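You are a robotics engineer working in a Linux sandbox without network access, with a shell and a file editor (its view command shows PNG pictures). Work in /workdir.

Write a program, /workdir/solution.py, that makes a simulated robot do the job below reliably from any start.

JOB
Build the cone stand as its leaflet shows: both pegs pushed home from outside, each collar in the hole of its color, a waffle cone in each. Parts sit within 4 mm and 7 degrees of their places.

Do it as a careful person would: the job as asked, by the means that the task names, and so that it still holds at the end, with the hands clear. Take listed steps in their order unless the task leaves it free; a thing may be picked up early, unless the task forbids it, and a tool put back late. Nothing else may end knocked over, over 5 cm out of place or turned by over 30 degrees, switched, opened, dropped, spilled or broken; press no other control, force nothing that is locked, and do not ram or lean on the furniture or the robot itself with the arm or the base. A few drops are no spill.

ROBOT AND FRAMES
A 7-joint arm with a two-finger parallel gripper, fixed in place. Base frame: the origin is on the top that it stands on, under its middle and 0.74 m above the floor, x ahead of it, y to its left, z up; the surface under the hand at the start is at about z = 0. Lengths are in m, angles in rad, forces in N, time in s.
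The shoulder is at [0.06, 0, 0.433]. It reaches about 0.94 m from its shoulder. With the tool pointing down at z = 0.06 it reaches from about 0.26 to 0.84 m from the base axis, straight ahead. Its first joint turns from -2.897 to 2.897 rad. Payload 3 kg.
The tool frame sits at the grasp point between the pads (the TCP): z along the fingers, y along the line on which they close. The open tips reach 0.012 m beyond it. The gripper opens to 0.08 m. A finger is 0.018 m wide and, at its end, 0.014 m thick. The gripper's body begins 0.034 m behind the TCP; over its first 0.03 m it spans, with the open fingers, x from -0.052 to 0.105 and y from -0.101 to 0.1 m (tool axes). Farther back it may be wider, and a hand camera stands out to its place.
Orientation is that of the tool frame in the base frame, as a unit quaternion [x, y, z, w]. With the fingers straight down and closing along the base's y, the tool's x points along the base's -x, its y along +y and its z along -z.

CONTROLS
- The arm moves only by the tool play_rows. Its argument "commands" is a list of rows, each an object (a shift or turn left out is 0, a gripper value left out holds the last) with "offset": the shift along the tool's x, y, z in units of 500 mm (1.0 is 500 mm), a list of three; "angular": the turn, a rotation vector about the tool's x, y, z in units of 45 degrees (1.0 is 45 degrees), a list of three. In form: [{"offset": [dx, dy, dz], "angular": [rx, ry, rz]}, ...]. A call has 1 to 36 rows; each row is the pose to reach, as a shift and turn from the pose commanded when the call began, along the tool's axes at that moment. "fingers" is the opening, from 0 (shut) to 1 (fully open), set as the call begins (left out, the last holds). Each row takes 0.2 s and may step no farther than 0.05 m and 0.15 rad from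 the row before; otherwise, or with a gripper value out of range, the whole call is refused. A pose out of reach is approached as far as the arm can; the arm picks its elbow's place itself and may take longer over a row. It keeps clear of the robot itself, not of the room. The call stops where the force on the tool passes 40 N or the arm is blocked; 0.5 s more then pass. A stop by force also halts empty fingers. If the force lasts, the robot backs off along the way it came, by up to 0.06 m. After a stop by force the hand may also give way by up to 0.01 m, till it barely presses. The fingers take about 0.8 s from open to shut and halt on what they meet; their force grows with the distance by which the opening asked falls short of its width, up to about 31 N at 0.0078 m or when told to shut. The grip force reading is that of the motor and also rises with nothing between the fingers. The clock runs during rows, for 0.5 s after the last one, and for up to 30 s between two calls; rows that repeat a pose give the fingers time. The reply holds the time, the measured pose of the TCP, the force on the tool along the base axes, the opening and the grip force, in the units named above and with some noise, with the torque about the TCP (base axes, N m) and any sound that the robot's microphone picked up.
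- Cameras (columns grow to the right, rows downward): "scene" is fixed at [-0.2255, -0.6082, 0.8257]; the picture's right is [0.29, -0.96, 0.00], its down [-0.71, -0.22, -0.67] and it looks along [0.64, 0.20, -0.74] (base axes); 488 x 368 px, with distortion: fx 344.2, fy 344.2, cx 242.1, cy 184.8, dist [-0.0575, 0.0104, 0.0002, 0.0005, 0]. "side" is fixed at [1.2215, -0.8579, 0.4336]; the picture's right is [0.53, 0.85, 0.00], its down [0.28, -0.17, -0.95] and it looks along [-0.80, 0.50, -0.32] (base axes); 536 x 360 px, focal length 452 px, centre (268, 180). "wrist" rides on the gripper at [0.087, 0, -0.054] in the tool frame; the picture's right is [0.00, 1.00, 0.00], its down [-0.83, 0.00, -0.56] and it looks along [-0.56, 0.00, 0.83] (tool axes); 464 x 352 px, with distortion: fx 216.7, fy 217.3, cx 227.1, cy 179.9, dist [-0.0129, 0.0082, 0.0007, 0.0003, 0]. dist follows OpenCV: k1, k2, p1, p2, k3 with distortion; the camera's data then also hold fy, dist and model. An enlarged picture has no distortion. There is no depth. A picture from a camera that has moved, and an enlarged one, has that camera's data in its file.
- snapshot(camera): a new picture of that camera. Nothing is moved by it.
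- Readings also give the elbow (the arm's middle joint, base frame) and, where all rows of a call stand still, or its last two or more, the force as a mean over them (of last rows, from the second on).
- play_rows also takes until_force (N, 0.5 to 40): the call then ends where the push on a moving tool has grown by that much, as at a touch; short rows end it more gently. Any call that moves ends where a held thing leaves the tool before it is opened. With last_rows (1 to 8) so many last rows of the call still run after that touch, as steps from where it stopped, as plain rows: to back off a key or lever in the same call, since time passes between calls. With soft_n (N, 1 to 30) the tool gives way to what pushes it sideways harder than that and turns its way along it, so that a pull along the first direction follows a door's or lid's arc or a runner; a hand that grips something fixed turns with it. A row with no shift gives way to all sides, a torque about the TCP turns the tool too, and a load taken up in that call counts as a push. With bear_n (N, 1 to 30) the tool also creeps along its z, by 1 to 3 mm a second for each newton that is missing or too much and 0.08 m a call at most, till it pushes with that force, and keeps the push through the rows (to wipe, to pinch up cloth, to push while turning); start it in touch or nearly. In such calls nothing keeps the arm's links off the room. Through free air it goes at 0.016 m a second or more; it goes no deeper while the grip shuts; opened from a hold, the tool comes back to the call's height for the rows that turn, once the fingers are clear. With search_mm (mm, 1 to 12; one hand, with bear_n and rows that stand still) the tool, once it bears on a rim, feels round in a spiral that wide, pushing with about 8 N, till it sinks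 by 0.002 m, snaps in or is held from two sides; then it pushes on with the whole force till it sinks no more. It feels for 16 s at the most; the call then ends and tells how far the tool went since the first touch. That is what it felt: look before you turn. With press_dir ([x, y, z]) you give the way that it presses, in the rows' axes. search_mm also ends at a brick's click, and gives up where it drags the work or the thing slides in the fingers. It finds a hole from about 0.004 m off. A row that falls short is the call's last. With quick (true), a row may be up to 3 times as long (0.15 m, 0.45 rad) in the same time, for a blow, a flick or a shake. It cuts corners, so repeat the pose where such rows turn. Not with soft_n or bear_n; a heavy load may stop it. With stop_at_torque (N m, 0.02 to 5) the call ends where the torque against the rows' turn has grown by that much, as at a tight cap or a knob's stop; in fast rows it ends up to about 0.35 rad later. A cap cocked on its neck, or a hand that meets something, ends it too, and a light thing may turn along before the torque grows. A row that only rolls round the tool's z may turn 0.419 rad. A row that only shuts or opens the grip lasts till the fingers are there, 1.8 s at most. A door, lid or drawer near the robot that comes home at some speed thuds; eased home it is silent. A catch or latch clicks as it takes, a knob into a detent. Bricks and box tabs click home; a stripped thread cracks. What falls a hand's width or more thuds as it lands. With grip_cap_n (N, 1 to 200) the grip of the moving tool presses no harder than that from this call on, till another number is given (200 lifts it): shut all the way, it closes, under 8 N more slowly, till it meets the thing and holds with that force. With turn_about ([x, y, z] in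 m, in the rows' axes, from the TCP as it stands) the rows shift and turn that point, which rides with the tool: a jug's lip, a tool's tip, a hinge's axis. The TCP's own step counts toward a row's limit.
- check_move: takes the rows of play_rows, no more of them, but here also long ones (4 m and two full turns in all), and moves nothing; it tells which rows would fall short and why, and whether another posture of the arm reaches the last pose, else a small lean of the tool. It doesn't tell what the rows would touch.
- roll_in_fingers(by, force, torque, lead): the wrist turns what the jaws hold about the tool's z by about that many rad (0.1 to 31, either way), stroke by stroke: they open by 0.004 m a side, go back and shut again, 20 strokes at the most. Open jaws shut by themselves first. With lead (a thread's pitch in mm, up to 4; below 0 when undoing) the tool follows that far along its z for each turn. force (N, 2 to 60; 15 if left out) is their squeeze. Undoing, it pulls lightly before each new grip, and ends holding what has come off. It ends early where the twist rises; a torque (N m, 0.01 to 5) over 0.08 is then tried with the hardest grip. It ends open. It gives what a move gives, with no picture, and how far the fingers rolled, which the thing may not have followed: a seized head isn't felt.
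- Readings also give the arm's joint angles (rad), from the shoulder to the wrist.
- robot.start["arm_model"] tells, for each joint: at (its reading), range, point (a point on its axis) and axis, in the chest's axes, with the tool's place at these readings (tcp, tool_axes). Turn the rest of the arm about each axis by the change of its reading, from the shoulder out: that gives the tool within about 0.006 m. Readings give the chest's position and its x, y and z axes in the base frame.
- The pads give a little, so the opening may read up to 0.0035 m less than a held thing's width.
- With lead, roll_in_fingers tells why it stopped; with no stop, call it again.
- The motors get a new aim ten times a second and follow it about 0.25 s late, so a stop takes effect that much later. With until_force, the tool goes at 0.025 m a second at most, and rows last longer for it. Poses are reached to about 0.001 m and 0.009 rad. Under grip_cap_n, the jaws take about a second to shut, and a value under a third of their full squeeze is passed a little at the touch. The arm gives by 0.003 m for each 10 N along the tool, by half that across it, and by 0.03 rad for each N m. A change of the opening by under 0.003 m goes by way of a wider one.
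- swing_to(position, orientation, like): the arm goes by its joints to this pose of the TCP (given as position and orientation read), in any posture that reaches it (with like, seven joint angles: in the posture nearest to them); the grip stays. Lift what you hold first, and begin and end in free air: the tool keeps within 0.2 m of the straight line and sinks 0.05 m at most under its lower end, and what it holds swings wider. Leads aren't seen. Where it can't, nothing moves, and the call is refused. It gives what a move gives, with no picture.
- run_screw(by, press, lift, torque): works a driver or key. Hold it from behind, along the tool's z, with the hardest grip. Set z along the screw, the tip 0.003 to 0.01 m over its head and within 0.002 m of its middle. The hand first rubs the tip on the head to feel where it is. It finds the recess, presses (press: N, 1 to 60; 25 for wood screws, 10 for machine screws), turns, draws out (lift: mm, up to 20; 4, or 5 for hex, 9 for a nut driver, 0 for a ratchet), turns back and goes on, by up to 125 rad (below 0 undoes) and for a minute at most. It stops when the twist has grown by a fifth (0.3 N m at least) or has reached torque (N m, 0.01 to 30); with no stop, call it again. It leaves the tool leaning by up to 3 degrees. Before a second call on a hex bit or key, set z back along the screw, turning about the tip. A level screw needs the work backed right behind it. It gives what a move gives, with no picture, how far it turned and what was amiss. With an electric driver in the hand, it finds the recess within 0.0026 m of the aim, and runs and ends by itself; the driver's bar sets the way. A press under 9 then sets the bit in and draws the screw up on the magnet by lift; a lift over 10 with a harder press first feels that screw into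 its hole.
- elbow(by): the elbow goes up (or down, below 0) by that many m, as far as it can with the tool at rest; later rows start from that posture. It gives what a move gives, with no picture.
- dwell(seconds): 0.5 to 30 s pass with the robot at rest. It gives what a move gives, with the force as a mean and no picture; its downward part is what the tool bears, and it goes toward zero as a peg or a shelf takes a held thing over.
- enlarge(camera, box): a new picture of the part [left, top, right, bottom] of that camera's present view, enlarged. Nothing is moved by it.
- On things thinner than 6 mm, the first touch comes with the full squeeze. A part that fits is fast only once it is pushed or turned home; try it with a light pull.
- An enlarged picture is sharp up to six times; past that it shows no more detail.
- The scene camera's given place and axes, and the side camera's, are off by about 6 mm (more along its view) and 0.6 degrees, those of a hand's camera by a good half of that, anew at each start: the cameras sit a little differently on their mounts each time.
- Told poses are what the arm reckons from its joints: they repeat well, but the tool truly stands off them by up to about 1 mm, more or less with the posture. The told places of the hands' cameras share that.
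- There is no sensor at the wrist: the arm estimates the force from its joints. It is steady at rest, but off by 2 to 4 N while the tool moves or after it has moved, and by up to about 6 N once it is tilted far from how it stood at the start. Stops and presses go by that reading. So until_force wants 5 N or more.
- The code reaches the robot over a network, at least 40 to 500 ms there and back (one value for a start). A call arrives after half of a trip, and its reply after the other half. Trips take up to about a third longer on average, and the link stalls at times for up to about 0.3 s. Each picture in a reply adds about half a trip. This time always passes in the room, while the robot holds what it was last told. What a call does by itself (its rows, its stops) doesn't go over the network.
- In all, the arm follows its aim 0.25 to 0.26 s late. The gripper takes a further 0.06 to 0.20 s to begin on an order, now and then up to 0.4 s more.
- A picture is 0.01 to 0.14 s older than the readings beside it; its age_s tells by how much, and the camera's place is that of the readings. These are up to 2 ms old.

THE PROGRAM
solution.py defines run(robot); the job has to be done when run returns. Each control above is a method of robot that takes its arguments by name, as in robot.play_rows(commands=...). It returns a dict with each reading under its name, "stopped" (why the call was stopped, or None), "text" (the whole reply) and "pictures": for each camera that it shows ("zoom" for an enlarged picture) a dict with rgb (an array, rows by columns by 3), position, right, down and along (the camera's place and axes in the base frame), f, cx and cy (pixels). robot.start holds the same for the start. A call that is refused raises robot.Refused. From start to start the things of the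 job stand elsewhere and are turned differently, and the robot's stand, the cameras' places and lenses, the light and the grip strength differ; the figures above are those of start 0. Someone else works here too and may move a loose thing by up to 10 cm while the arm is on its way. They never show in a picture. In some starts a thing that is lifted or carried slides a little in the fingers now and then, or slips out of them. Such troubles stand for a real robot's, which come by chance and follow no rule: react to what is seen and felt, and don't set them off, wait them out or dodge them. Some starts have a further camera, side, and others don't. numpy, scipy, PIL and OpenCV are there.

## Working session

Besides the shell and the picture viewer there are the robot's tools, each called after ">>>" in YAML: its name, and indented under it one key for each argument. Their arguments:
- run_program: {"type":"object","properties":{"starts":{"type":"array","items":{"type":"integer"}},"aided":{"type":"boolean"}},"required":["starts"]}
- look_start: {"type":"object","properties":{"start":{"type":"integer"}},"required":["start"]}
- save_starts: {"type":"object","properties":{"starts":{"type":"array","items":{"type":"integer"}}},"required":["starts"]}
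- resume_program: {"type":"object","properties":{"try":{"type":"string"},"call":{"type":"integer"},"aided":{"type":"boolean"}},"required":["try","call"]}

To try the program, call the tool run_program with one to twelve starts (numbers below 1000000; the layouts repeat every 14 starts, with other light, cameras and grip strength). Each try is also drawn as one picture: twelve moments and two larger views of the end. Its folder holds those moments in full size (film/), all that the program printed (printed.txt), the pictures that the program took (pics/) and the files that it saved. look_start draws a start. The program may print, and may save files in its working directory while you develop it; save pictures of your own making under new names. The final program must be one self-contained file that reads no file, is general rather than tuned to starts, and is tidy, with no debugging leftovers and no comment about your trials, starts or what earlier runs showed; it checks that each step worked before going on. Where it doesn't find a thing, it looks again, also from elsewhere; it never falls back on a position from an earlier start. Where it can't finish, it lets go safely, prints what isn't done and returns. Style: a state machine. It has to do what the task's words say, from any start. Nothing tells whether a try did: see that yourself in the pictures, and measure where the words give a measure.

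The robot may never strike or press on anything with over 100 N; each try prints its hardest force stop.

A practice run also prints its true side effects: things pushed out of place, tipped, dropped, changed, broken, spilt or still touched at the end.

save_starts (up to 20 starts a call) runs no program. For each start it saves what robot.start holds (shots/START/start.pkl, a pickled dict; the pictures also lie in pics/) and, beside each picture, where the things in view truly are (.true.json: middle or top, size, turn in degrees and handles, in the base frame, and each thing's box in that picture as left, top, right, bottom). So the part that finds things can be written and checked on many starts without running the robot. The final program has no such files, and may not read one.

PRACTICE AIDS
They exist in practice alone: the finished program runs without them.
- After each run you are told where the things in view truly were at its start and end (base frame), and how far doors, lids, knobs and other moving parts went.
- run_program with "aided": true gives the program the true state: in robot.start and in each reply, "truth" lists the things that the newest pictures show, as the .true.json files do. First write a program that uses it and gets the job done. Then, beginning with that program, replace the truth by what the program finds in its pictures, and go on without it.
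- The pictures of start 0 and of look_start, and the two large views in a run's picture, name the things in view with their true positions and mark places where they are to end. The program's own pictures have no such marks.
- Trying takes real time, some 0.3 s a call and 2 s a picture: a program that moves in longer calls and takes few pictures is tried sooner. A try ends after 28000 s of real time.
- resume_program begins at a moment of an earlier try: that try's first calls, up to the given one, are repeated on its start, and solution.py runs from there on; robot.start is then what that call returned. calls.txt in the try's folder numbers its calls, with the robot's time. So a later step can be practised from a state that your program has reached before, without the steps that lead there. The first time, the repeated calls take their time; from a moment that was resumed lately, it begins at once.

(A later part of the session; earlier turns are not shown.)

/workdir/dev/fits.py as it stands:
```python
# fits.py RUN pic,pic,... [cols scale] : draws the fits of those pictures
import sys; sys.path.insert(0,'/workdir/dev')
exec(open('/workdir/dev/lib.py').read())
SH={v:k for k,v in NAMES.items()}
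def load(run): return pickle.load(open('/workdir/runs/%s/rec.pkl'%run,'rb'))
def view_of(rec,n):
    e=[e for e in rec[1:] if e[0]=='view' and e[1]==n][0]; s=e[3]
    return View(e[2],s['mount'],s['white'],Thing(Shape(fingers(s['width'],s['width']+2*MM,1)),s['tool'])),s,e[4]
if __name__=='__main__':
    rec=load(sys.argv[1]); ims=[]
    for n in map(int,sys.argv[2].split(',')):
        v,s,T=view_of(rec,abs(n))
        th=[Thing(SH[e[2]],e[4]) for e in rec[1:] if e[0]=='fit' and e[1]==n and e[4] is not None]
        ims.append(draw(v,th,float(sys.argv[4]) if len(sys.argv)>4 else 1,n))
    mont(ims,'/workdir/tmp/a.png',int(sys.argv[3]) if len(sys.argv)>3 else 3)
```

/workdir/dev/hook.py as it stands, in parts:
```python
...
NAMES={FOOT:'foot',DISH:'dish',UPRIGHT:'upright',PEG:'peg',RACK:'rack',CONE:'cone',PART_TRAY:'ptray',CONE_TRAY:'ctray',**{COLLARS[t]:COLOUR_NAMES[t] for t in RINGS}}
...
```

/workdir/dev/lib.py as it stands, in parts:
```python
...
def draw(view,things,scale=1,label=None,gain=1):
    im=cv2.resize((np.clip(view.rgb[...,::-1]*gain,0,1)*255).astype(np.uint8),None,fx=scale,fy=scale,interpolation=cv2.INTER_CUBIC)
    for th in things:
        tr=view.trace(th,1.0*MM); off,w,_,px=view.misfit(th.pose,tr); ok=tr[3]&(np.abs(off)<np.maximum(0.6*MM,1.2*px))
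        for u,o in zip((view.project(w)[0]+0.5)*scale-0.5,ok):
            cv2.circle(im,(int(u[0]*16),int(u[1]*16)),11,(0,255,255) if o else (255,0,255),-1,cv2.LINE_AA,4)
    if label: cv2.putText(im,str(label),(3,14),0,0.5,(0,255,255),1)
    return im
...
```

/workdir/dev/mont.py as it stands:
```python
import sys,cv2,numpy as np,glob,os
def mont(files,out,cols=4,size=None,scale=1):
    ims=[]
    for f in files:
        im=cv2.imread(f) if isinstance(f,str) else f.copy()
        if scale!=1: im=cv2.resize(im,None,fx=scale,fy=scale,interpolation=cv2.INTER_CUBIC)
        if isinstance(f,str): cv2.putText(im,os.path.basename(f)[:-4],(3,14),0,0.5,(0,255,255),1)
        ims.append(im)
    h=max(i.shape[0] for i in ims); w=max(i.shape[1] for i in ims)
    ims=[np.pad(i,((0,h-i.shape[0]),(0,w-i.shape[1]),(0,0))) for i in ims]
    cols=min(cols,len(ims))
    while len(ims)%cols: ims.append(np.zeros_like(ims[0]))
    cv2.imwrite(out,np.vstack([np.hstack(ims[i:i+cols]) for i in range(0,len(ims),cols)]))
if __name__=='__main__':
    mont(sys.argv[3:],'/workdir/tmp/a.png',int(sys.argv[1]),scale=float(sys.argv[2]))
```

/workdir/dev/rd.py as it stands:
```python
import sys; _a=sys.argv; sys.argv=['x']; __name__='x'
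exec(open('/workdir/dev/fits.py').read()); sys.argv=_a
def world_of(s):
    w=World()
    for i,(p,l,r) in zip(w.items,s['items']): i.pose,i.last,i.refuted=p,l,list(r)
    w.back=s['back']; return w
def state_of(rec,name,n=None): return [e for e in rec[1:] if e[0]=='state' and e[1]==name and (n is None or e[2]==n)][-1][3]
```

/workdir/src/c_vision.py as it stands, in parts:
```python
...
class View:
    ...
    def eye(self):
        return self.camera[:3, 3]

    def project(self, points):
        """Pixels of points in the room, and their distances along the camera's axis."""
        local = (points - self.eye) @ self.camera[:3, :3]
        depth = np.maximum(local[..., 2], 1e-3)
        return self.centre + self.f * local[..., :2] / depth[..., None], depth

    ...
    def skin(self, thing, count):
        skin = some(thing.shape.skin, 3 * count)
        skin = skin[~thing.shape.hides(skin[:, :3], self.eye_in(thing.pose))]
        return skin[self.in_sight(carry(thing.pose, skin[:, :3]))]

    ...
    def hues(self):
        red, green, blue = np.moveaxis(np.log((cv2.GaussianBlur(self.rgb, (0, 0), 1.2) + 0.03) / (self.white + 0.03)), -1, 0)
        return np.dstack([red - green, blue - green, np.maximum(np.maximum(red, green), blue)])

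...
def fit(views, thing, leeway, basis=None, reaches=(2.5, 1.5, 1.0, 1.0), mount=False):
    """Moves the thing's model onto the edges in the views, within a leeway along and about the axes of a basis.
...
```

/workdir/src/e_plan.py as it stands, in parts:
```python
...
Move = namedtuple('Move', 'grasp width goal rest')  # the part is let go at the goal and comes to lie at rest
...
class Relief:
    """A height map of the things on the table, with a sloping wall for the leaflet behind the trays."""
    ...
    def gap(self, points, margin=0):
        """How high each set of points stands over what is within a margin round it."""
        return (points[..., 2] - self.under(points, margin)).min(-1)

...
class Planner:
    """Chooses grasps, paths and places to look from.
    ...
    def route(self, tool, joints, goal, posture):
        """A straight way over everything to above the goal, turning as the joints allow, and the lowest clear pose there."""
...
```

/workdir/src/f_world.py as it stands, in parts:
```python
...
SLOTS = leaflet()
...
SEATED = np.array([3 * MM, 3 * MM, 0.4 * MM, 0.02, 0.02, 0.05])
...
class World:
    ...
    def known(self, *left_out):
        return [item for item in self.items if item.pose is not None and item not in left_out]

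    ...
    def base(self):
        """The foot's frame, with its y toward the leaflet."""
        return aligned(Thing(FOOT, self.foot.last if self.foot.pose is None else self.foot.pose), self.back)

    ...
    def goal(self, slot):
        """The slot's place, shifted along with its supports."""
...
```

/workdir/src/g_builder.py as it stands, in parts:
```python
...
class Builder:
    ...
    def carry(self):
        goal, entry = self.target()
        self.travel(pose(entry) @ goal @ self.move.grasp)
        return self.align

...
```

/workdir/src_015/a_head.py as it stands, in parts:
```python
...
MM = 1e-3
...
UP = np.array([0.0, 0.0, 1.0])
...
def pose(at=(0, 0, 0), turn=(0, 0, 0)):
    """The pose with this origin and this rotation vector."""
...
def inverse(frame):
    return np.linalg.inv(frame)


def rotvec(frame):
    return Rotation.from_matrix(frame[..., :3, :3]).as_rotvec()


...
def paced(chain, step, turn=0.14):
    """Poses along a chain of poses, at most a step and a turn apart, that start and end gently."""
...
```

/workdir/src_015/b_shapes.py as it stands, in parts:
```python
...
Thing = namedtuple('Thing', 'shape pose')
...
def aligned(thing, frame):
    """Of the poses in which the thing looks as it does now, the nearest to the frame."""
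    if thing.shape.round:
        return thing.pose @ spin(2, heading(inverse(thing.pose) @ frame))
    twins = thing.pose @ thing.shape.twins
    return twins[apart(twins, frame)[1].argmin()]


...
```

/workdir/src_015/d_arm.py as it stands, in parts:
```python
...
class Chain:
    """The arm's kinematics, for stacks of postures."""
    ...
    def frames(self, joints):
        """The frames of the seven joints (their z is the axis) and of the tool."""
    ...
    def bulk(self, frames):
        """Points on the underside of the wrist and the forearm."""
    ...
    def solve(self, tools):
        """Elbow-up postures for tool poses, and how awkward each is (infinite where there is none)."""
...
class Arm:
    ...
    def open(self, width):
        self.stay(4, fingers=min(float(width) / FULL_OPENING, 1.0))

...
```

```bash
cd /workdir; f=runs/016_start1/dev.txt; sed -n '/== plan #119/,/== plan #190/p' $f | grep -v "tray\|^   pic\|upright\|rack True\|dish " | cut -c1-175 | head -90
```

```text
== plan #119 cpu65 left peg
   plan peg  w16 [  97.  -482.6   24.3] tilt -0 cam 3 [ 257.9 -280.   129.1] tilt 0 cam 175
== inspect #119 cpu66 left peg
   #120 t313 16 finge=0.38 [  95.9 -481.8  176.7] F [-2.1 -1.6 -0.3] w30.0 q357 -0.5 0.4 0.4 1.3  
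     peg True sup 0.55 col 0.88 seen 0.65 d [-0.6  0.2  0. ] 0.1 ERR [ 0.3  0.6 -0.3] yaw 1.3 tilt 0.0/0
     peg True sup 0.58 col 0.82 seen 0.52 d [-0.3  0.6  0. ] 0.1 ERR [ 0.3  0.7 -0.4] yaw -0.3 tilt 0.0/0
== pick #121 cpu67 left peg
   #122 t320 21 until=10 [  95.7 -482.1   84.7] F [-0.6 -2.7  1.6] w30.0 q357 -0.3 0.6 0.3 1.2  
     peg True sup 0.69 col 0.81 seen 0.64 d [ 0.2 -0.1 -0. ] 0.2 ERR [ 0.5  0.5 -0.4] yaw 1.1 tilt 0.0/0
     peg True sup 0.72 col 0.89 seen 0.49 d [-0.2 -0.2 -0. ] 0.3 ERR [ 0.2  0.5 -0.4] yaw 0.0 tilt 0.0/0
     peg True sup 0.78 col 0.91 seen 0.49 d [-0.6 -0.3 -0.1] 0.8 ERR [-0.4  0.2 -0.5] yaw 0.8 tilt 0.0/0
   #125 t325 14 until=10 [  94.4 -482.    24.5] F [-1.8 -0.8 -0.5] w30.0 q357 -0.1 0.7 0.2 1.1  
   #126 t327 6 finge=0.00 grip_=200 [  94.3 -482.    24.6] F [-1.4 -0.7 -0.2] w15.5 q357 -0.1 0.7 0.2 1.1  
   #127 t329 6  [  94.4 -481.5   46.2] F [-1.8 -1.9 -0.7] w15.5 q357 -0.2 0.7 0.2 1.1  
== carry #127 cpu68 left peg
   #128 t334 32  [ 173.5 -363.1  171.5] F [-0.7 -3.  -1.1] w0.0 q357 -0.2 0.1 0.2 0.0 STOP stopped in row 21: the held thing left the tool; the commanded pose is now the measu
!! TROUBLE the arm was stopped (stopped in row 21: the held thing left the tool; the commanded pose is now the measured one)
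== recover #128 cpu68 left peg
   #129 t335 4  [ 173.  -363.4  171.4] F [-0.8 -2.7 -1.9] w0.0 q357 -0.2 0.1 0.2 0.0  
   #130 t337 5  [ 172.8 -362.9  220.2] F [-0.9 -1.6 -2. ] w0.0 q357 -0.3 -0.1 0.4 0.1  
== search #130 cpu68 left peg
   #131 t341 15 finge=1.00 [ 200.  -377.2  229.9] F [-2.2 -2.9  0. ] w79.5 q357 -0.2 -0.4 0.6 -0.8  
     TRUTH locking peg [ 126. -460.   28.] yaw -108.0 tilt 90
   #133 t346 16 finge=1.00 [ 168.2 -421.2  226.1] F [-1.7 -1.6  0.1] w79.5 q357 -0.2 0.1 0.5 -2.8  
     found peg [ 127.2 -459.8   27.4] sup 0.58 col 0.84 seen 0.42 ERR [-0.1  0.5 -0.3] yaw 33.8 tilt 90.0/90
     missing []
== search #134 cpu93 left peg
== choose #134 cpu93 left peg
== plan #134 cpu94 left peg
   plan peg  w16 [   2.8 -487.9   24.4] tilt 0 cam -176 [ 257.9 -280.   129.1] tilt 0 cam 175
== inspect #134 cpu94 left peg
   #135 t375 15 finge=0.38 [   1.2 -487.2  177.1] F [-2.5 -2.9  0.2] w29.7 q357 -0.4 0.4 0.4 -2.0  
     peg True sup 0.60 col 0.59 seen 0.52 d [0.4 0.6 0. ] 0.1 ERR [ 0.9  1.  -0.4] yaw 1.0 tilt 0.0/0
     peg True sup 0.54 col 0.71 seen 0.70 d [ 0.1  0.3 -0. ] 0.0 ERR [ 0.   0.8 -0.3] yaw 81.2 tilt 90.0/90
== pick #136 cpu95 left peg
   #137 t382 21 until=10 [   2.1 -487.7   84.7] F [-1.8 -4.3 -0.6] w29.7 q357 -0.2 0.5 0.2 -2.1  
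     peg True sup 0.65 col 0.53 seen 0.48 d [ 0.1 -0.4 -0. ] 0.2 ERR [ 1.1  0.6 -0.4] yaw 0.8 tilt 0.0/0
     peg True sup 0.65 col 0.69 seen 0.71 d [ 0.7 -0.  -0. ] 0.0 ERR [ 0.7  0.7 -0.3] yaw -68.3 tilt 90.0/90
     peg True sup 0.74 col 0.51 seen 0.48 d [ 0.7  0.1 -0.1] 0.3 ERR [ 1.7  0.7 -0.4] yaw 0.6 tilt 0.0/0
   #140 t388 14 until=10 [   2.9 -487.5   25.3] F [-2.3 -2.6 -0.7] w29.7 q357 -0.1 0.6 0.2 -2.2  
   #141 t390 6 finge=0.00 grip_=200 [   2.5 -487.5   24.1] F [-3.2 -1.6 -0.9] w15.5 q357 -0.1 0.6 0.2 -2.2  
   #142 t392 6  [   2.6 -487.1   47. ] F [-3.6 -2.  -0.2] w15.5 q357 -0.1 0.5 0.2 -2.2  
== carry #142 cpu97 left peg
   #143 t396 18  [ 230.4 -277.8  171.2] F [-1.9 -2.8 -1.2] w15.5 q357 -0.4 0.1 0.2 -1.0  
== align #143 cpu97 left peg
     TRUTH locking peg [ 243. -279.  166.] yaw -5.0 tilt 0
     in hand True sup 0.75 col 0.40 seen 0.15 d [-0.3  0.  -0.1] [ 0.   0.1 -0. ] ERR [ 1.9 -0.2 -0. ] yaw 0.2 tilt 0.4/0
   #145 t399 10 until=7 [ 231.1 -277.4  128.3] F [-0.9 -2.2 -0.7] w15.5 q357 -0.0 0.5 0.0 -1.3  
     TRUTH locking peg [ 243. -279.  124.] yaw -5.0 tilt 0
     in hand True sup 0.75 col 0.39 seen 0.15 d [-0.1 -0.  -0.2] [-0.  -0.1  0. ] ERR [ 2.6  0.3 -0.9] yaw 0.2 tilt 0.4/0
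   #147 t401 2 until=7 [ 231.7 -276.8  128.3] F [-0.5 -3.8 -1. ] w15.5 q357 -0.0 0.5 0.0 -1.3  
== insert #147 cpu98 left peg
   #148 t403 7 until=8 [ 257.4 -280.6  128.3] F [-2.6 -1.3 -0.5] w15.5 q357 -0.1 0.5 0.1 -1.2  
== release #148 cpu98 left peg
   #149 t405 4 finge=0.38 [ 257.3 -280.6  128.3] F [-2.5 -1.5 -0.6] w30.4 q357 -0.1 0.5 0.1 -1.2  
   #150 t407 8  [ 257.6 -280.7  188.5] F [-2.2 -3.1 -1.6] w30.4 q357 -0.5 -0.0 0.2 -0.9  
== push_home #150 cpu98 left peg
   #151 t410 6 finge=0.00 [ 225.6 -276.8  178. ] F [-3.1 -3.  -1.5] w0.0 q357 -0.5 0.1 0.2 -1.0  
   #152 t413 12 until=10 [ 224.7 -276.7  129.3] F [ 0.1 -4.  -2.1] w0.0 q357 -0.1 0.7 0.0 -1.5  
   #153 t415 6 until=7 [ 248.2 -278.9  128.8] F [-1.4 -3.7  0.1] w0.0 q357 -0.2 0.7 0.1 -1.4  
   #154 t418 12  [ 225.2 -276.9  189.6] F [-1.3 -3.2 -2.1] w0.0 q357 -0.7 -0.1 0.2 -0.9  
   #155 t420 4 finge=0.50 [ 225.3 -276.9  189.6] F [-1.4 -2.6 -2.2] w39.9 q357 -0.7 -0.1 0.2 -0.9  
== check #155 cpu98 left peg
     TRUTH locking peg [ 271. -282.  123.] yaw -5.0 tilt 0
     peg True sup 0.82 col 0.34 seen 0.36 d [-0.1 -0.8 -0.1] 0.6 ERR [0.8 0.4 0.2] yaw -0.3 tilt 0.0/0
== choose #156 cpu98 left peg
== plan #156 cpu98 right peg
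   plan peg interim w16 [ 124.4 -469.9   26.4] tilt 40 cam 71 [ 412.2 -284.5  136.2] tilt -50 cam -100
== inspect #156 cpu123 right peg (interim)
   #157 t450 19 finge=0.38 [ 123.8 -470.2  180.3] F [-3.8 -1.9  1.8] w30.0 q357 -0.7 0.6 1.4 -0.0  
     peg True sup 0.60 col 0.63 seen 0.36 d [-0.5 -0.   0. ] 0.0 ERR [ 0.1  0.7 -0.3] yaw 76.0 tilt 90.0/90
== pick #158 cpu124 right peg (interim)
   #159 t456 21 until=10 [ 123.2 -469.6   86.6] F [-4.2 -1.8  1.3] w30.0 q357 -0.6 0.7 1.3 -0.1  
     peg True sup 0.62 col 0.83 seen 0.36 d [-0.2  0.5 -0. ] 0.1 ERR [-0.   1.2 -0.3] yaw 43.4 tilt 90.0/90
     peg True sup 0.83 col 0.73 seen 0.36 d [ 0.1 -0.6 -0. ] 3.4 ERR [ 0.1  0.7 -0.4] yaw 16.0 tilt 90.0/90
   #162 t462 14 until=10 [ 121.5 -469.9   26.6] F [-5.2 -3.4  0.5] w30.0 q357 -0.5 0.8 1.3 -0.1  
   #163 t464 6 finge=0.00 grip_=200 [ 121.9 -470.1   26.7] F [-3.1 -1.3  0.2] w15.2 q357 -0.5 0.8 1.3 -0.1  
   #164 t465 6  [ 121.4 -469.6   48.4] F [-3.2 -2.4  0.9] w15.2 q357 -0.6 0.8 1.3 -0.1  
== carry #164 cpu126 right peg (interim)
   #165 t473 35  [ 411.3 -284.1  156.4] F [-3.5 -2.8  0.9] w15.2 q357 0.1 0.6 1.2 -2.7  
== align #165 cpu126 right peg (interim)
     TRUTH locking peg [ 411. -286.  146.] yaw -100.0 tilt 180
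     in hand True sup 0.71 col 0.29 seen 0.32 d [-0.5 -0.1 -0.2] [ 0.  -0.1 -0. ] ERR [ 0.4  1.4 -0.3] yaw 0.2 tilt 179.9/180
   #167 t475 2 until=7 [ 410.9 -285.   156.5] F [-3.2 -3.   1.1] w15.2 q357 0.1 0.6 1.2 -2.7  
== insert #167 cpu126 right peg (interim)
   #168 t477 6 until=6 [ 409.9 -283.6  136.8] F [-4.5 -3.8  2.6] w15.2 q357 0.1 0.6 1.2 -2.8  
== release #168 cpu126 right peg (interim)
   #169 t478 4 finge=0.38 [ 409.9 -283.6  136.8] F [-4.5 -3.5  2.8] w30.4 q357 0.1 0.6 1.2 -2.8  
   #170 t481 8  [ 410.2 -284.1  196.6] F [-3.5 -2.4  1. ] w30.4 q357 0.1 0.6 1.3 -2.7  
== check #170 cpu126 right peg (interim)
```

```bash
cd /workdir; f=runs/016_start3/dev.txt; sed -n '/== align #16[0-9]/,/== plan #177/p' $f | grep -v "tray\|^   pic" | cut -c1-175 | head -40; sed -n '/== review/,/== search/p' $f | cut -c1-150; grep -n "pic .* #37[5-9]\|pic .* #42[3-6]" runs/016_start7/dev.txt
```

```text
== align #163 cpu95 right peg
     TRUTH locking peg [ 631. -296.  166.] yaw -175.0 tilt 0
     in hand True sup 0.50 col 0.68 seen 0.51 d [-0.4  0.5 -0.3] [-0.1  0.   0.2] ERR [ 0.6  0.6 -0.3] yaw 0.2 tilt 0.3/0
     upright True sup 0.60 col 0.92 seen 0.21 d [-2.9 -0.   0.1] 0.5 ERR [-0.1  0.2  0. ] yaw 0.0 tilt 0.3/0
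   #165 t474 4  [ 641.7 -291.4  171.1] F [ 0.4 -0.3 -0.5] w15.2 q357 -0.3 0.3 0.7 -0.8  
   #166 t477 10 until=7 [ 642.  -291.7  128.6] F [ 0.3 -0.4 -0.8] w15.2 q357 -0.3 0.3 0.6 -0.8  
     TRUTH locking peg [ 627. -294.  123.] yaw -174.0 tilt 0
     in hand True sup 0.58 col 0.45 seen 0.37 d [-0.   0.2 -0. ] [ 0. -0.  0.] ERR [ 0.8  1.4 -0.3] yaw 0.3 tilt 0.3/0
     upright True sup 0.76 col 0.74 seen 0.22 d [-0.5  0.2  0.3] 0.4 ERR [-0.6  0.4  0.3] yaw 0.0 tilt 0.3/0
   #168 t480 2 until=7 [ 642.  -291.7  128.6] F [ 0.5 -0.4 -0.1] w15.2 q357 -0.3 0.3 0.6 -0.8  
== insert #168 cpu96 right peg
   #169 t482 7 until=8 [ 614.7 -294.2  128.9] F [-0.1  0.9 -0.9] w15.2 q357 -0.3 0.3 0.6 -0.8  
== release #169 cpu96 right peg
   #170 t484 4 finge=0.38 [ 614.7 -294.4  129. ] F [-0.5  0.6 -1.5] w30.4 q357 -0.3 0.3 0.6 -0.8  
   #171 t487 8  [ 614.6 -294.5  189.2] F [-0.1  0.5 -0.3] w30.4 q357 -0.3 0.3 0.7 -0.8  
== push_home #171 cpu96 right peg
   #172 t490 7 finge=0.00 [ 648.3 -290.2  176.5] F [0.3 0.2 0.5] w0.0 q357 -0.3 0.3 0.7 -0.7  
   #173 t493 11 until=10 [ 648.5 -290.3  128.8] F [ 0.3  1.9 -1.5] w0.0 q357 -0.3 0.3 0.6 -0.8  
   #174 t495 6 until=7 [ 625.1 -292.8  129.4] F [ 0.2  0.5 -0.5] w0.0 q357 -0.3 0.3 0.6 -0.8  
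   #175 t498 12  [ 648.  -290.1  188.5] F [ 0.4  0.  -0.3] w0.0 q357 -0.3 0.3 0.7 -0.7  
   #176 t500 4 finge=0.50 [ 647.9 -290.1  188.4] F [ 0.5 -0.3 -0.6] w40.0 q357 -0.3 0.3 0.7 -0.7  
== check #176 cpu96 right peg
     TRUTH locking peg [ 602. -296.  123.] yaw -174.0 tilt 0
     peg True sup 0.67 col 0.47 seen 0.28 d [ 0.1 -0.2 -0. ] 0.2 ERR [-0.4  0.6 -0.1] yaw -0.1 tilt 0.0/0
     upright True sup 0.62 col 0.94 seen 0.20 d [-0.3  0.   0.1] 0.3 ERR [-0.9  0.5  0.4] yaw 0.1 tilt 0.4/0
== choose #177 cpu97 right peg
== plan #177 cpu97 purple collar
== review #399 cpu160 
   #400 t1094 9 finge=1.00 [ 514.7 -424.   301. ] F [-0.1  1.7 -0.3] w79.7 q357 -0.8 0.6 1.5 -3.1  stops so far: 1
   pic 140 #401 f347
   #402 t1098 12 finge=1.00 [ 408.5 -423.3  300.3] F [ 0.8  0.2 -0.6] w79.7 q357 -1.1 0.8 1.2 -2.6  stops so far: 1
   pic 141 #403 f347
     foot True sup 0.65 col 0.86 seen 0.31 d [-0.7  1.1 -0.1] 0.1 ERR [ 0.4  0.8 -0.5] yaw -0.0 tilt 0.1/0
     dish True sup 0.63 col 0.67 seen 0.48 d [-0.   1.2  0.2] 1.5 ERR [-0.1  1.2 -0.3] yaw 0.6 tilt 1.3/0
     dish True sup 0.56 col 0.79 seen 0.45 d [-0.   1.2  0.1] 1.6 ERR [ 0.3  1.5 -0.3] yaw -0.1 tilt 1.3/0
     upright True sup 0.62 col 0.90 seen 0.38 d [-0.8 -1.8  0.1] 0.6 ERR [-0.1  0.6  0. ] yaw 0.0 tilt 0.5/0
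     upright True sup 0.67 col 0.81 seen 0.34 d [ 2.8 -0.5  0. ] 0.7 ERR [1.2 0.8 0.5] yaw -0.4 tilt 0.4/0
     rack True sup 0.75 col 0.69 seen 0.27 d [ 2.  -2.  -0.1] 0.7 ERR [ 0.5 -0.3  0.5] yaw -0.1 tilt 0.4/0
     peg True sup 0.53 col 0.33 seen 0.27 d [-1.3 -2.4 -0.3] 0.4 ERR [ 0.2  0.3 -0.9] yaw 0.4 tilt 0.4/0
     peg False  d [0. 0. 0.] 0.0 ERR [-5.1  1.4 -0.1] yaw 1.8 tilt 0.1/0
== search #403 cpu166 
940:   pic 128 #378 f309
1022:   pic 151 #424 f348
1024:   pic 152 #426 f346
```

```bash
cd /workdir; cat > dev/tl.py <<'EOF'
# tl.py RUN name x y : truth timeline of the thing nearest that place
import pickle,sys,numpy as np
rec=pickle.load(open('/workdir/runs/%s/rec.pkl'%sys.argv[1],'rb')); last=None; st=None
for e in rec[1:]:
    if e[0]=='state': st=(e[1],e[2])
    if e[0]=='view' and e[4]:
        C=[t for t in e[4] if sys.argv[2] in t['name'] and np.hypot(t['centre'][0]-float(sys.argv[3]),t['centre'][1]-float(sys.argv[4]))<0.03]
        if C:
            v=(C[0]['centre'],C[0]['yaw'],C[0]['tilt'])
            if v!=last: print('pic',e[1],st,v,end='; ')
            last=v
print()
EOF
python3 dev/tl.py 016_start3 peg 0.6 -0.296; python3 dev/tl.py 016_start3 rack 0.46 -0.31; f=runs/016_start3/dev.txt; sed -n '/== plan #177/,/== plan #245/p' $f | grep -A3 "== insert\|plan .* w[0-9]" | grep "#.* t[0-9]\|plan " | grep -v finge | cut -c1-260
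```

```text
pic 62 ('align', 163) ([0.627, -0.294, 0.123], -174.0, 0); pic 63 ('check', 176) ([0.602, -0.296, 0.123], -174.0, 0); pic 87 ('check', 244) ([0.602, -0.297, 0.123], -174.0, 0); pic 125 ('check', 357) ([0.603, -0.297, 0.123], -174.0, 0); pic 129 ('align', 367) ([0.606, -0.296, 0.123], -174.0, 0); pic 130 ('align', 367) ([0.605, -0.296, 0.123], -174.0, 0); pic 131 ('check', 374) ([0.606, -0.296, 0.123], -176.0, 0); 
pic 49 ('align', 123) ([0.462, -0.312, 0.159], 6.0, 1); pic 50 ('align', 123) ([0.461, -0.311, 0.145], 5.0, 0); pic 51 ('check', 130) ([0.462, -0.311, 0.11], 6.0, 0); pic 57 ('check', 153) ([0.461, -0.311, 0.11], 6.0, 0); pic 75 ('check', 210) ([0.461, -0.31, 0.11], 6.0, 0); pic 87 ('check', 244) ([0.461, -0.311, 0.11], 6.0, 0); pic 129 ('align', 367) ([0.464, -0.311, 0.11], 6.0, 0); pic 131 ('check', 374) ([0.462, -0.311, 0.11], 6.0, 0); 
   plan purple  w53 [ 708.8 -293.1   35.3] tilt 0 cam -27 [ 371.6 -320.8  131.7] tilt -0 cam -174
   #191 t540 5 until=8 [ 368.6 -320.4  131. ] F [-0.1  1.8  0.9] w52.4 q357 -0.2 0.4 0.2 -1.2 STOP stopped in row 5: the force on the tool changed by as much as was asked; the commanded pose now lies on the row's line, as far along as the tool got stopped in r
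   plan pink  w53 [ 706.  -461.3   35.2] tilt -10 cam 158 [ 429.  -313.1  131.6] tilt -10 cam 156
   #208 t578 5 until=8 [ 427.  -313.3  131.2] F [-0.1  0.4 -1.7] w52.1 q357 -0.0 0.7 0.1 -0.9 STOP stopped in row 5: the force on the tool changed by as much as was asked; the commanded pose now lies on the row's line, as far along as the tool got stopped in r
   plan black  w53 [ 706.5 -211.5   35. ] tilt 15 cam 46 [ 496.1 -308.1  131.4] tilt 15 cam 156
   #225 t618 5 until=8 [ 495.6 -308.   131. ] F [0.2 2.6 2.4] w52.1 q357 -0.4 0.2 0.8 -0.3  
   plan blue  w53 [ 706.9 -377.2   35.8] tilt -0 cam -168 [ 555.8 -300.7  131.9] tilt -0 cam -159
   #242 t654 5 until=8 [ 554.  -301.6  130.8] F [-0.8  1.2  4. ] w52.7 q357 -0.1 0.2 0.5 -1.0  
```

```bash
cd /workdir; cat > tmp/q.py <<'EOF'
exec(open('/workdir/dev/rd.py').read())
ims=[]
for run,n,name in (('016_start7',128,'cone'),('016_start7',151,'peg'),('016_start7',152,'peg'),('016_start0',90,'cone'),('016_start3',140,'peg'),('016_start1',0,'peg')):
    rec=load(run)
    if not n: n=[e[1] for e in rec[1:] if e[0]=='view'][-1]
    v,s,T=view_of(rec,n); w=world_of(s); th=[i for i in w.known() if NAMES[i.shape]==name]
    if name=='cone': th=[w.items[s['part']]]
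    for t in th:
        v.blockers=w.known(t); m=fit([v],t,SEATED); t.pose=m.pose; print(run,n,'%.2f %.2f %.2f'%m[1:4])
        sk=v.skin(t,100); px=v.project(carry(t.pose,sk[:,:3]))[0].astype(int)
        for k in np.unique(sk[:,3]): print('  tint',k,np.percentile(v.hues[px[sk[:,3]==k,1],px[sk[:,3]==k,0]],(15,50,85),axis=0).T.round(2).tolist())
    ims.append(draw(v,th if n!=151 else [],1.2,n))
mont(ims,'/workdir/tmp/a.png',3)
EOF
python3 tmp/q.py
```

```text
016_start7 128 0.64 0.19 0.73
  tint 5.0 [[0.05, 0.11, 0.42], [-0.2, -0.09, -0.0], [-2.24, -1.78, -0.92]]
  tint 6.0 [[0.17, 0.28, 0.56], [-0.55, -0.43, -0.05], [-1.78, -1.07, -0.78]]
016_start7 151 0.45 0.18 0.35
  tint 5.0 [[-0.31, -0.14, 0.15], [-0.24, -0.17, -0.1], [-1.54, -1.15, -0.53]]
016_start7 151 0.60 0.59 0.31
  tint 5.0 [[-0.23, 0.17, 0.29], [-0.41, -0.27, -0.19], [-1.59, -1.31, -1.03]]
016_start7 152 0.43 0.36 0.36
  tint 5.0 [[-0.27, 0.1, 0.24], [-0.33, -0.24, -0.09], [-1.3, -0.69, -0.44]]
016_start7 152 0.60 0.18 0.29
  tint 5.0 [[-0.3, -0.13, 0.15], [-0.23, -0.16, -0.09], [-1.55, -1.02, -0.72]]
016_start0 90 0.54 0.11 0.59
  tint 5.0 [[0.15, 0.24, 0.43], [-0.22, -0.08, -0.03], [-2.16, -1.55, -1.38]]
  tint 6.0 [[0.15, 0.34, 0.43], [-0.18, -0.11, -0.05], [-2.16, -1.97, -0.24]]
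016_start3 140 0.16 0.14 0.21
  tint 5.0 [[-0.36, -0.33, 0.11], [-0.21, -0.08, 0.0], [-1.31, -0.66, -0.39]]
016_start3 140 0.51 0.47 0.27
  tint 5.0 [[-0.24, 0.05, 0.28], [-0.4, -0.22, -0.14], [-1.43, -1.03, -0.76]]
016_start1 120 0.00 0.00 0.00
016_start1 120 0.81 0.35 0.35
  tint 5.0 [[-0.03, 0.16, 0.27], [-0.21, -0.09, 0.02], [-1.46, -1.29, -0.92]]
```

View /workdir/tmp/a.png

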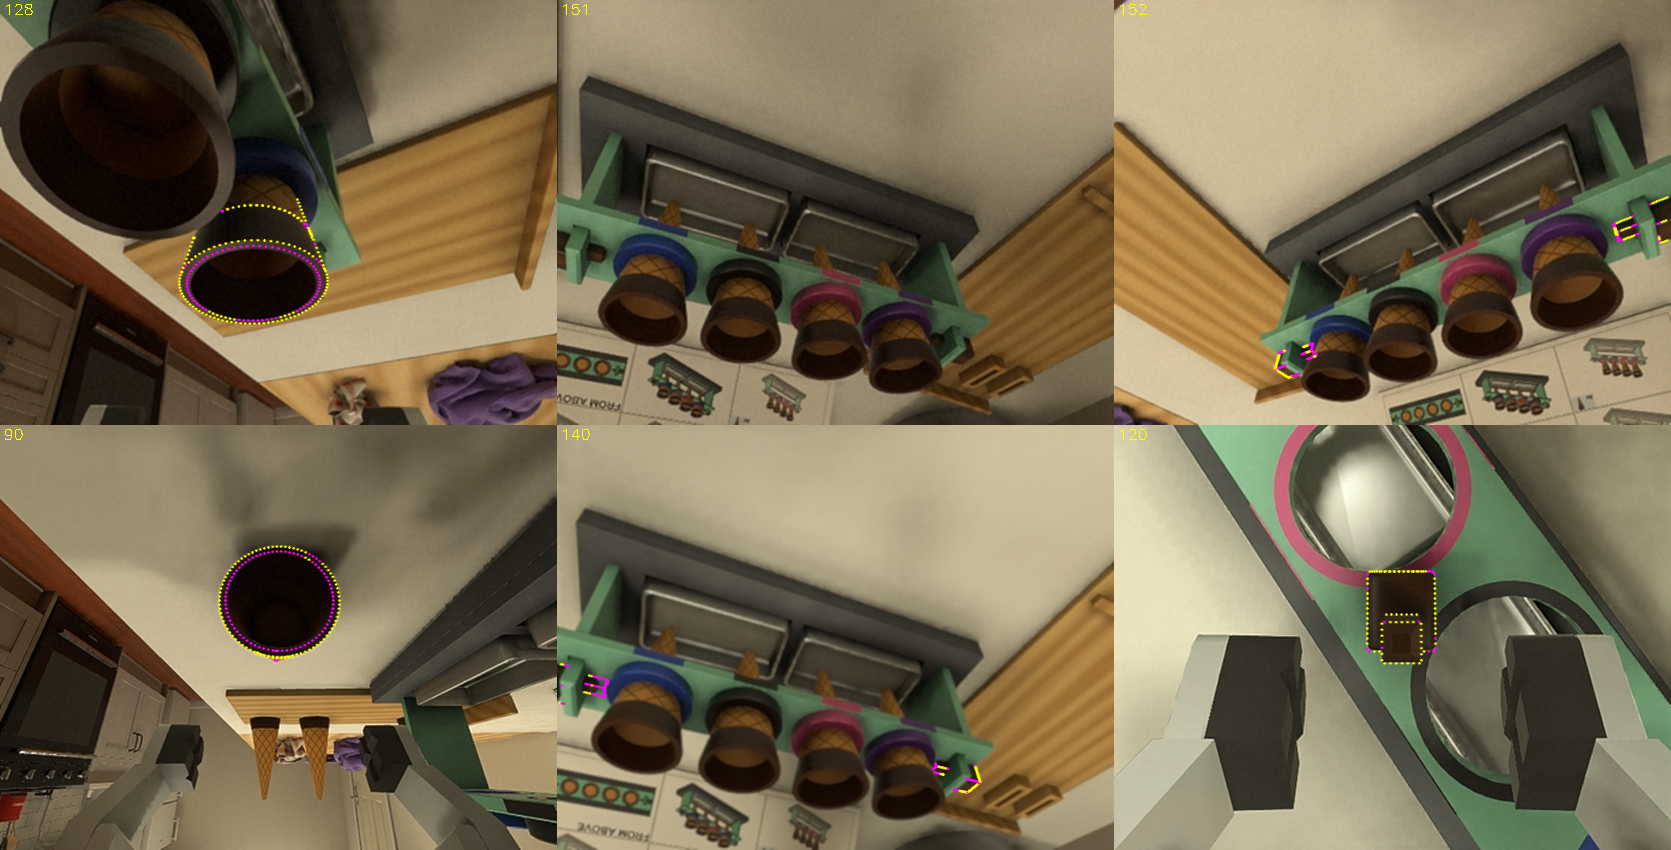

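```bash
cd /workdir; f=runs/016_start3/dev.txt; sed -n '/== plan #358/,/== search #375/p' $f | grep -v "tray" | cut -c1-330 | head -42; grep -c "stops so far" runs/016_*/dev.txt;  grep -n -m1 "stops so far" $f | cut -c1-200
```

```text
== plan #358 cpu145 cone in the blue collar
   plan cone interim w25 [ 797.3 -461.5   93.1] tilt -40 cam 158 [ 147.6 -417.2   48.1] tilt 46 cam -180
== inspect #358 cpu148 cone in the blue collar (interim)
   #359 t984 27 finge=0.49 [ 795.9 -460.4  198.9] F [ 0.3 -0.6 -0.8] w39.1 q357 -0.3 1.0 0.3 -0.8  
   pic 126 #360 f216
     cone True sup 0.89 col 0.71 seen 0.35 d [-0.7  0.8 -0.1] 0.0 ERR [-1.4  1.3 -0.3] yaw 7.6 tilt 179.9/0
== pick #360 cpu148 cone in the blue collar (interim)
   #361 t988 11 until=10 [ 795.2 -459.9  152.8] F [ 0.6 -1.4 -0.3] w39.1 q357 -0.3 1.0 0.3 -0.8  
   pic 127 #362 f216
     cone True sup 0.87 col 0.80 seen 0.71 d [ 0.8 -0.1 -0. ] 0.0 ERR [-0.7  1.2 -0.3] yaw 7.6 tilt 179.9/0
   pic 128 #363 f304
     cone True sup 0.87 col 0.81 seen 0.71 d [ 0.1 -0.   0.1] 0.0 ERR [-0.5  1.2 -0.3] yaw -1.9 tilt 179.8/0
   #364 t993 14 until=10 [ 795.9 -460.5   92.5] F [-0.1 -0.2  1.4] w39.1 q357 -0.3 0.9 0.3 -0.7  
   #365 t996 6 finge=0.00 grip_=6 [ 796.  -460.3   92.5] F [-0.1 -0.7  1.5] w23.9 q357 -0.3 0.9 0.3 -0.7  
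   #366 t998 6  [ 796.6 -460.8  115. ] F [-0.8 -0.9 -0.1] w23.9 q357 -0.3 0.9 0.3 -0.8  
== carry #366 cpu149 cone in the blue collar (interim)
   #367 t1005 29  [ 145.8 -414.    67.4] F [-0.2  1.3 -0.3] w23.9 q357 -0.8 0.2 0.6 -1.0  
== align #367 cpu149 cone in the blue collar (interim)
     TRUTH locking peg [ 606. -296.  123.] yaw -174.0 tilt 0
     TRUTH cone collar [ 433. -314.  115.] yaw -2.0 tilt 0
     TRUTH waffle cone [ 124. -414.   62.] yaw 80.0 tilt 86
     TRUTH cone collar [ 372. -320.  115.] yaw -149.0 tilt 0
   pic 129 #368 f216
     in hand True sup 0.81 col 0.79 seen 0.67 d [-1.2  0.5  2.8] [ 0.  -0.2 -0.4] ERR [-1.6  0.7 -2.8] yaw 2.7 tilt 94.2/86
   #369 t1007 2 until=7 [ 147.2 -417.7   70. ] F [ 0.2  2.6 -0.4] w23.9 q357 -0.8 0.2 0.6 -1.0  
     TRUTH waffle cone [ 125. -417.   64.] yaw 81.0 tilt 86
   pic 130 #370 f216
     in hand True sup 0.81 col 0.76 seen 0.67 d [ 0.   0.1 -0. ] [ 0.  -0.  -0.1] ERR [-1.2 -0.1 -2.2] yaw 2.2 tilt 94.2/86
   #371 t1009 2 until=7 [ 147.1 -417.8   69.8] F [-0.4  1.4 -1. ] w23.9 q357 -0.8 0.1 0.6 -1.0  
== insert #371 cpu149 cone in the blue collar (interim)
   #372 t1011 6 until=6 [ 146.2 -417.7   55.7] F [ 0.   1.5 -0.3] w23.9 q357 -0.8 0.2 0.6 -1.0 STOP stopped in row 6: the arm was blocked (forearm on something outside); the commanded pose is now the measured one the forearm leant on something, up to 36 N | stops so far: 1 | stopped in row 6: the arm was blocked (forearm on some
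== release #372 cpu149 cone in the blue collar (interim)
   #373 t1013 4 finge=0.49 [ 145.7 -417.5   55.7] F [-0.5  1.1  0.1] w38.7 q357 -0.8 0.2 0.6 -1.0  the forearm leant on something, up to 21 N | stops so far: 1
   #374 t1016 8  [ 146.4 -417.6  115. ] F [ 2.   1.9 -0.4] w38.7 q357 -0.9 0.1 0.7 -1.0  the forearm leant on something, up to 15 N | stops so far: 1
== check #374 cpu149 cone in the blue collar (interim)
     TRUTH waffle cone [ 129. -442.   24.] yaw 101.0 tilt 101
   pic 131 #375 f291
     cone False  d [0. 0. 0.] 0.0 ERR [-5.3 25.2  0.4] yaw 6.8 tilt 79.3/101
== search #375 cpu149 cone in the blue collar (interim)
runs/016_start0/dev.txt:0
runs/016_start1/dev.txt:0
runs/016_start3/dev.txt:29
runs/016_start7/dev.txt:17
947:   #372 t1011 6 until=6 [ 146.2 -417.7   55.7] F [ 0.   1.5 -0.3] w23.9 q357 -0.8 0.2 0.6 -1.0 STOP stopped in row 6: the arm was blocked (forearm on something outside); the commanded pose is now 
```

```bash
cd /workdir; grep -n "leant\|blocked" runs/016_start7/dev.txt | cut -c1-300|head -5;  grep -m1 "stops so far" runs/016_start7/dev.txt | cut -c1-300; cat > tmp/q.py <<'EOF'
exec(open('/workdir/dev/rd.py').read())
rec=load('016_start3'); ch=Chain(rec[0])
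for name,n in (('align',367),('release',372)):
    s=state_of(rec,name,n); w=world_of(s); part=w.items[s['part']]; R=Relief(w.known(part),w.back)
    q=s['joints']; qs=ch.solve(s['tool'][None])[0][0]; print('actual',q,'\nsolved',qs)
    for j in (q,qs):
        F=ch.frames(j[None]); B=ch.bulk(F)[0].reshape(7,-1,3)
        print(' gaps',R.gap(B,14*MM)*1e3,'elbow',F[3,0,:3,3],'wrist',F[4,0,:3,3])
print(rec[0]['arm_model'])
EOF
python3 tmp/q.py; ls runs/016_start3/film; grep -n "^37[0-3]" runs/016_start3/calls.txt | cut -c1-150
```

```text
1079:   #444 t1307 swing_to  [  74.  -183.8  369.8] F [-1.4  0.4 -0.9] w30.9 q357 0.8 0.6 1.8 -0.8 STOP the arm was blocked; the commanded pose is now the measured one the forearm leant on something, up to 65 N | hardest press of base, trunk or arm so far: 63 N | stops so far: 1 | stopped: the arm w
1097:   #452 t1334 swing_to  [  70.7 -189.1  366.8] F [-0.7 -0.7 -0.7] w30.9 q357 0.8 0.6 1.7 -0.7 STOP the arm was blocked (forearm on something outside); the commanded pose is now the measured one the forearm leant on something, up to 64 N | hardest press of base, trunk or arm so far: 63 N | stops
1098:   #453 t1338 11  [  64.3 -199.   179.8] F [-1.3  1.1 -1.4] w30.9 q357 1.7 1.3 1.3 -0.8  the forearm leant on something, up to 10 N | hardest press of base, trunk or arm so far: 63 N | stops so far: 2
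1123:   #461 t1376 swing_to  [  71.3 -187.4  367.4] F [-0.1  0.5 -1.3] w30.9 q357 0.9 0.6 1.8 -0.8 STOP the arm was blocked (forearm on something outside); the commanded pose is now the measured one the forearm leant on something, up to 69 N | hardest press of base, trunk or arm so far: 68 N | stops
   #444 t1307 swing_to  [  74.  -183.8  369.8] F [-1.4  0.4 -0.9] w30.9 q357 0.8 0.6 1.8 -0.8 STOP the arm was blocked; the commanded pose is now the measured one the forearm leant on something, up to 65 N | hardest press of base, trunk or arm so far: 63 N | stops so far: 1 | stopped: the arm was bl
actual [-0.15  1.03 -0.81  2.31  0.16  0.6  -1.01] 
solved [-1.04  0.68 -0.1   2.24 -0.91  0.87 -0.29]
 gaps [ 69.53  -7.14  63.71 169.89 396.82  87.11  75.  ] elbow [ 0.35 -0.1   0.55] wrist [ 0.26 -0.34  0.24]
 gaps [201.85  81.65 185.91 298.92 464.73  87.81  75.62] elbow [ 0.18 -0.23  0.63] wrist [ 0.24 -0.39  0.27]
actual [-0.17  1.06 -0.79  2.28  0.18  0.6  -1.02] 
solved [-1.04  0.72 -0.1   2.21 -0.91  0.86 -0.29]
 gaps [ 54.07 -20.15  50.38 156.37 376.64  74.81  62.45] elbow [ 0.35 -0.11  0.54] wrist [ 0.26 -0.34  0.23]
 gaps [190.15  70.15 174.53 267.49 407.95  76.03  63.81] elbow [ 0.19 -0.24  0.62] wrist [ 0.24 -0.39  0.26]
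{'at': [-1.26327, -0.00471, -0.02827, 2.32373, -0.00017, 0.82188, -1.29119], 'range': [[-2.86234, 2.86234], [-1.72788, 1.72788], [-2.86234, 2.86234], [0.10472, 3.03687], [-2.86234, 2.86234], [-0.57596, 3.12414], [-3.64774, 2.07694]], 'point': [[0.06, 0.0, 0.0], [0.06, 0.0, 0.0], [0.0595, 0.0014, 0.316], [0.0823, -0.0779, 0.3164], [0.1754, -0.4024, 0.1157], [0.1754, -0.4024, 0.1157], [0.1997, -0.487, 0.0087]], 'axis': [[0.0, 0.0, 1.0], [0.9531, 0.3027, 0.0], [-0.0014, 0.0045, 1.0], [0.9613, 0.2757, 0.0001], [0.2021, -0.7045, -0.6803], [0.9612, 0.2758, 0.0], [0.0002, -0.0007, -1.0]], 'slides': [False, False, False, False, False, False, False], 'tcp': [0.1997, -0.4871, -0.0913], 'tool_axes': [[-1.0, 0.0002, -0.0002], [0.0002, 1.0, -0.0007], [0.0002, -0.0007, -1.0]]}
00_0s.png
01_32s.png
02_100s.png
03_147s.png
04_190s.png
05_286s.png
06_365s.png
07_514s.png
08_638s.png
09_796s.png
10_1094s.png
11_1237s.png
370:370 1007.5 s enlarge
371:371 1009.2 s play_rows
372:372 1011.2 s play_rows
373:373 1013.1 s play_rows
```

```bash
cd /workdir; cat > dev/k2.py <<'EOF'
exec(open('/workdir/dev/rd.py').read())
import types
D=[]
for run in ('016_start3','016_start7','016_start0'):
    rec=load(run); ch=Chain(rec[0]); S=[e for e in rec[1:] if e[0]=='state']
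    for a,b in zip(S,S[1:]):
        if a[1]=='carry' and b[1]=='align' and b[2]-a[2]==1:
            s=a[3]; w=world_of(s); part=w.items[s['part']]; move=Move(*s['move']); slot=SLOTS[s['slot']]
            if s['interim']: goal,entry=move.goal,20*MM*UP
            else: goal,entry=aligned(Thing(slot.shape,w.goal(slot)),move.goal),w.base()[:3,:3]@slot.entry
            tool=pose(entry)@goal@move.grasp
            P=Planner(ch,Relief(w.known(part),w.back),Thing(part.shape,inverse(move.grasp)),0)
            across,clear=P.route(s['tool'],s['joints'],tool,ch.solve(tool[None])[0][0])
            path=np.concatenate([paced(c,40*MM) for c in [(s['tool'],across[0]),across,(across[-1],clear)]])
            D.append((ch,s['joints'],s['tool'],path,b[3]['joints'],b[2]))
pickle.dump([(d[0].__dict__,)+d[1:] for d in D],open('/workdir/tmp/k2.pkl','wb'))
EOF
python3 dev/k2.py; cat > dev/k3.py <<'EOF'
exec(open('/workdir/dev/lib.py').read())
D=pickle.load(open('/workdir/tmp/k2.pkl','rb'))
def sim(d,W,gain=0,home=None):
    ch=Chain.__new__(Chain); ch.__dict__.update(d[0]); q=d[1].copy(); fix=d[2][:3,3]-ch.frames(q[None])[7,0,:3,3]
    for T in d[3]:
        for it in range(3):
            F=ch.frames(q[None])[:,0]; err=np.r_[T[:3,3]-fix-F[7,:3,3],rotvec(T@inverse(F[7]))]
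            ax=F[:7,:3,2]; J=np.c_[np.cross(ax,F[7,:3,3]-F[:7,:3,3]),ax].T*W
            Jp=J.T@np.linalg.inv(J@J.T+1e-5*np.eye(6)); dq=Jp@err
            if gain: dq+=(np.eye(7)-Jp@J)@((home-q)/W)*gain
            q+=dq*W
    return q
if __name__=='__main__':
    for d in D[:19]: print(d[5],d[1],'->',d[4],'err',sim(d,np.ones(7))-d[4])
    for g in (0,0.003,0.01,0.03,0.1):
        for name,h in (('mid',np.array([0,0,0,1.57,0,1.27,-0.785])),('start',None)):
            print(g,name,np.sqrt(np.mean([(sim(d,np.ones(7),g,d[1] if h is None else h)-d[4])**2 for d in D],0)))
EOF
python3 dev/k3.py
```

```text
43 [-0.98  0.61 -0.04  2.53  1.76  0.02 -1.23] -> [-0.26  0.7  -0.3   2.25  0.72  0.29  0.27] err [-0.01  0.    0.   -0.   -0.   -0.    0.01]
69 [-1.58  0.57  0.07  2.75  0.23 -0.17 -3.42] -> [ 0.03  0.88 -0.52  1.92  0.79  0.56  0.44] err [ 0.05  0.03 -0.05 -0.01  0.07  0.03 -0.04]
88 [-0.22  0.15 -1.07  2.93  0.41  0.61 -0.17] -> [-0.14  0.45 -0.79  2.35  0.65  0.99  0.02] err [ 0.08  0.04 -0.08 -0.    0.05  0.02 -0.04]
105 [-0.35  0.16 -1.13  2.94  0.28  0.59 -0.26] -> [-0.25  0.77 -0.41  1.66  0.67  1.17  0.48] err [ 0.2   0.08 -0.25 -0.01  0.18  0.1  -0.09]
123 [-1.08  0.61  0.11  2.61  0.77 -0.09 -1.79] -> [ 0.02  0.48 -0.61  2.33  0.61  0.48  0.38] err [ 0.    0.   -0.01 -0.    0.    0.01 -0.  ]
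140 [-0.63  0.87 -0.6   2.21  1.27  0.47  0.84] -> [-0.52  0.19 -0.4   2.72  0.31  0.26 -1.32] err [ 0.02  0.   -0.01  0.    0.   -0.01  0.  ]
163 [-0.78  0.89 -0.64  2.22  1.32  0.5   0.61] -> [-0.2   0.71 -0.29  1.78  0.3   0.7  -0.75] err [ 0.01 -0.01 -0.    0.01 -0.   -0.   -0.  ]
186 [-0.57  1.09  0.18  1.38 -0.24  0.69 -2.97] -> [-0.44  0.24 -0.32  2.57  0.21  0.35 -1.05] err [-0.    0.01  0.   -0.    0.02 -0.01 -0.02]
203 [-0.49  1.32 -0.23  0.97  0.37  0.71 -0.41] -> [-0.43  0.34 -0.19  2.51  0.63  0.16 -0.79] err [-0.05 -0.    0.04  0.01 -0.05 -0.02  0.03]
220 [-0.04  1.02 -0.33  1.58  0.93  0.64  1.35] -> [-0.22  0.54 -0.38  2.08  0.21  0.82 -0.32] err [ 0.01  0.   -0.01 -0.    0.    0.01 -0.  ]
237 [-0.42  1.22 -0.15  1.12  0.19  0.82 -0.82] -> [-0.36  0.5  -0.18  2.1   0.17  0.55 -1.02] err [-0.   -0.    0.01  0.   -0.01 -0.    0.01]
260 [-0.74  1.21  0.56  1.41  0.6  -0.11 -1.29] -> [-0.81  0.7  -0.31  2.26 -0.7   0.69 -0.44] err [-0.03 -0.01  0.02  0.   -0.02  0.01  0.02]
298 [-0.58  1.25  0.27  1.13  0.99  0.08 -1.43] -> [-0.4   0.84 -0.64  2.31 -0.2   0.56 -0.78] err [-0.   -0.    0.   -0.   -0.02  0.    0.01]
334 [-0.43  1.18  0.04  1.12  0.96  0.96 -2.04] -> [-0.42  0.83 -0.63  2.3  -0.23  0.56 -0.76] err [-0.01 -0.    0.   -0.   -0.02  0.    0.02]
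367 [-0.39  1.43 -0.28  0.81  0.94  0.3  -0.76] -> [-0.15  1.03 -0.81  2.31  0.16  0.6  -1.01] err [-0.03 -0.02  0.01 -0.01 -0.05 -0.    0.02]
43 [-0.69  0.62 -0.28  2.57  1.74  0.17 -1.  ] -> [-0.2   0.75 -0.39  2.18  0.82  0.36  0.23] err [-0.    0.   -0.   -0.    0.    0.01  0.  ]
59 [-1.15  0.64 -0.23  2.48  1.37  0.14 -1.04] -> [-0.55  0.8  -0.01  1.88  0.05  0.47 -2.23] err [ 0.03 -0.   -0.02  0.01  0.02 -0.   -0.01]
78 [-0.76  0.11 -0.55  2.9   0.35  0.69  0.  ] -> [-0.64  0.4  -0.36  2.27  0.46  1.03  0.17] err [ 0. -0. -0.  0.  0. -0. -0.]
95 [-0.85  0.09 -0.67  2.93  0.2   0.68 -0.07] -> [-0.52  0.81 -0.17  1.52  0.55  1.24  0.57] err [ 0.01 -0.   -0.02 -0.    0.01  0.01 -0.01]
0 mid [0.04 0.02 0.04 0.01 0.04 0.02 0.02]
0 start [0.04 0.02 0.04 0.01 0.04 0.02 0.02]
0.003 mid [0.04 0.01 0.04 0.01 0.04 0.01 0.03]
0.003 start [0.03 0.01 0.04 0.01 0.04 0.01 0.02]
0.01 mid [0.08 0.03 0.08 0.01 0.1  0.01 0.07]
0.01 start [0.05 0.01 0.04 0.01 0.06 0.01 0.04]
0.03 mid [0.15 0.04 0.14 0.01 0.18 0.03 0.12]
0.03 start [0.08 0.03 0.07 0.01 0.11 0.02 0.08]
0.1 mid [0.19 0.05 0.17 0.01 0.22 0.04 0.15]
0.1 start [0.13 0.08 0.1  0.01 0.23 0.04 0.16]
```

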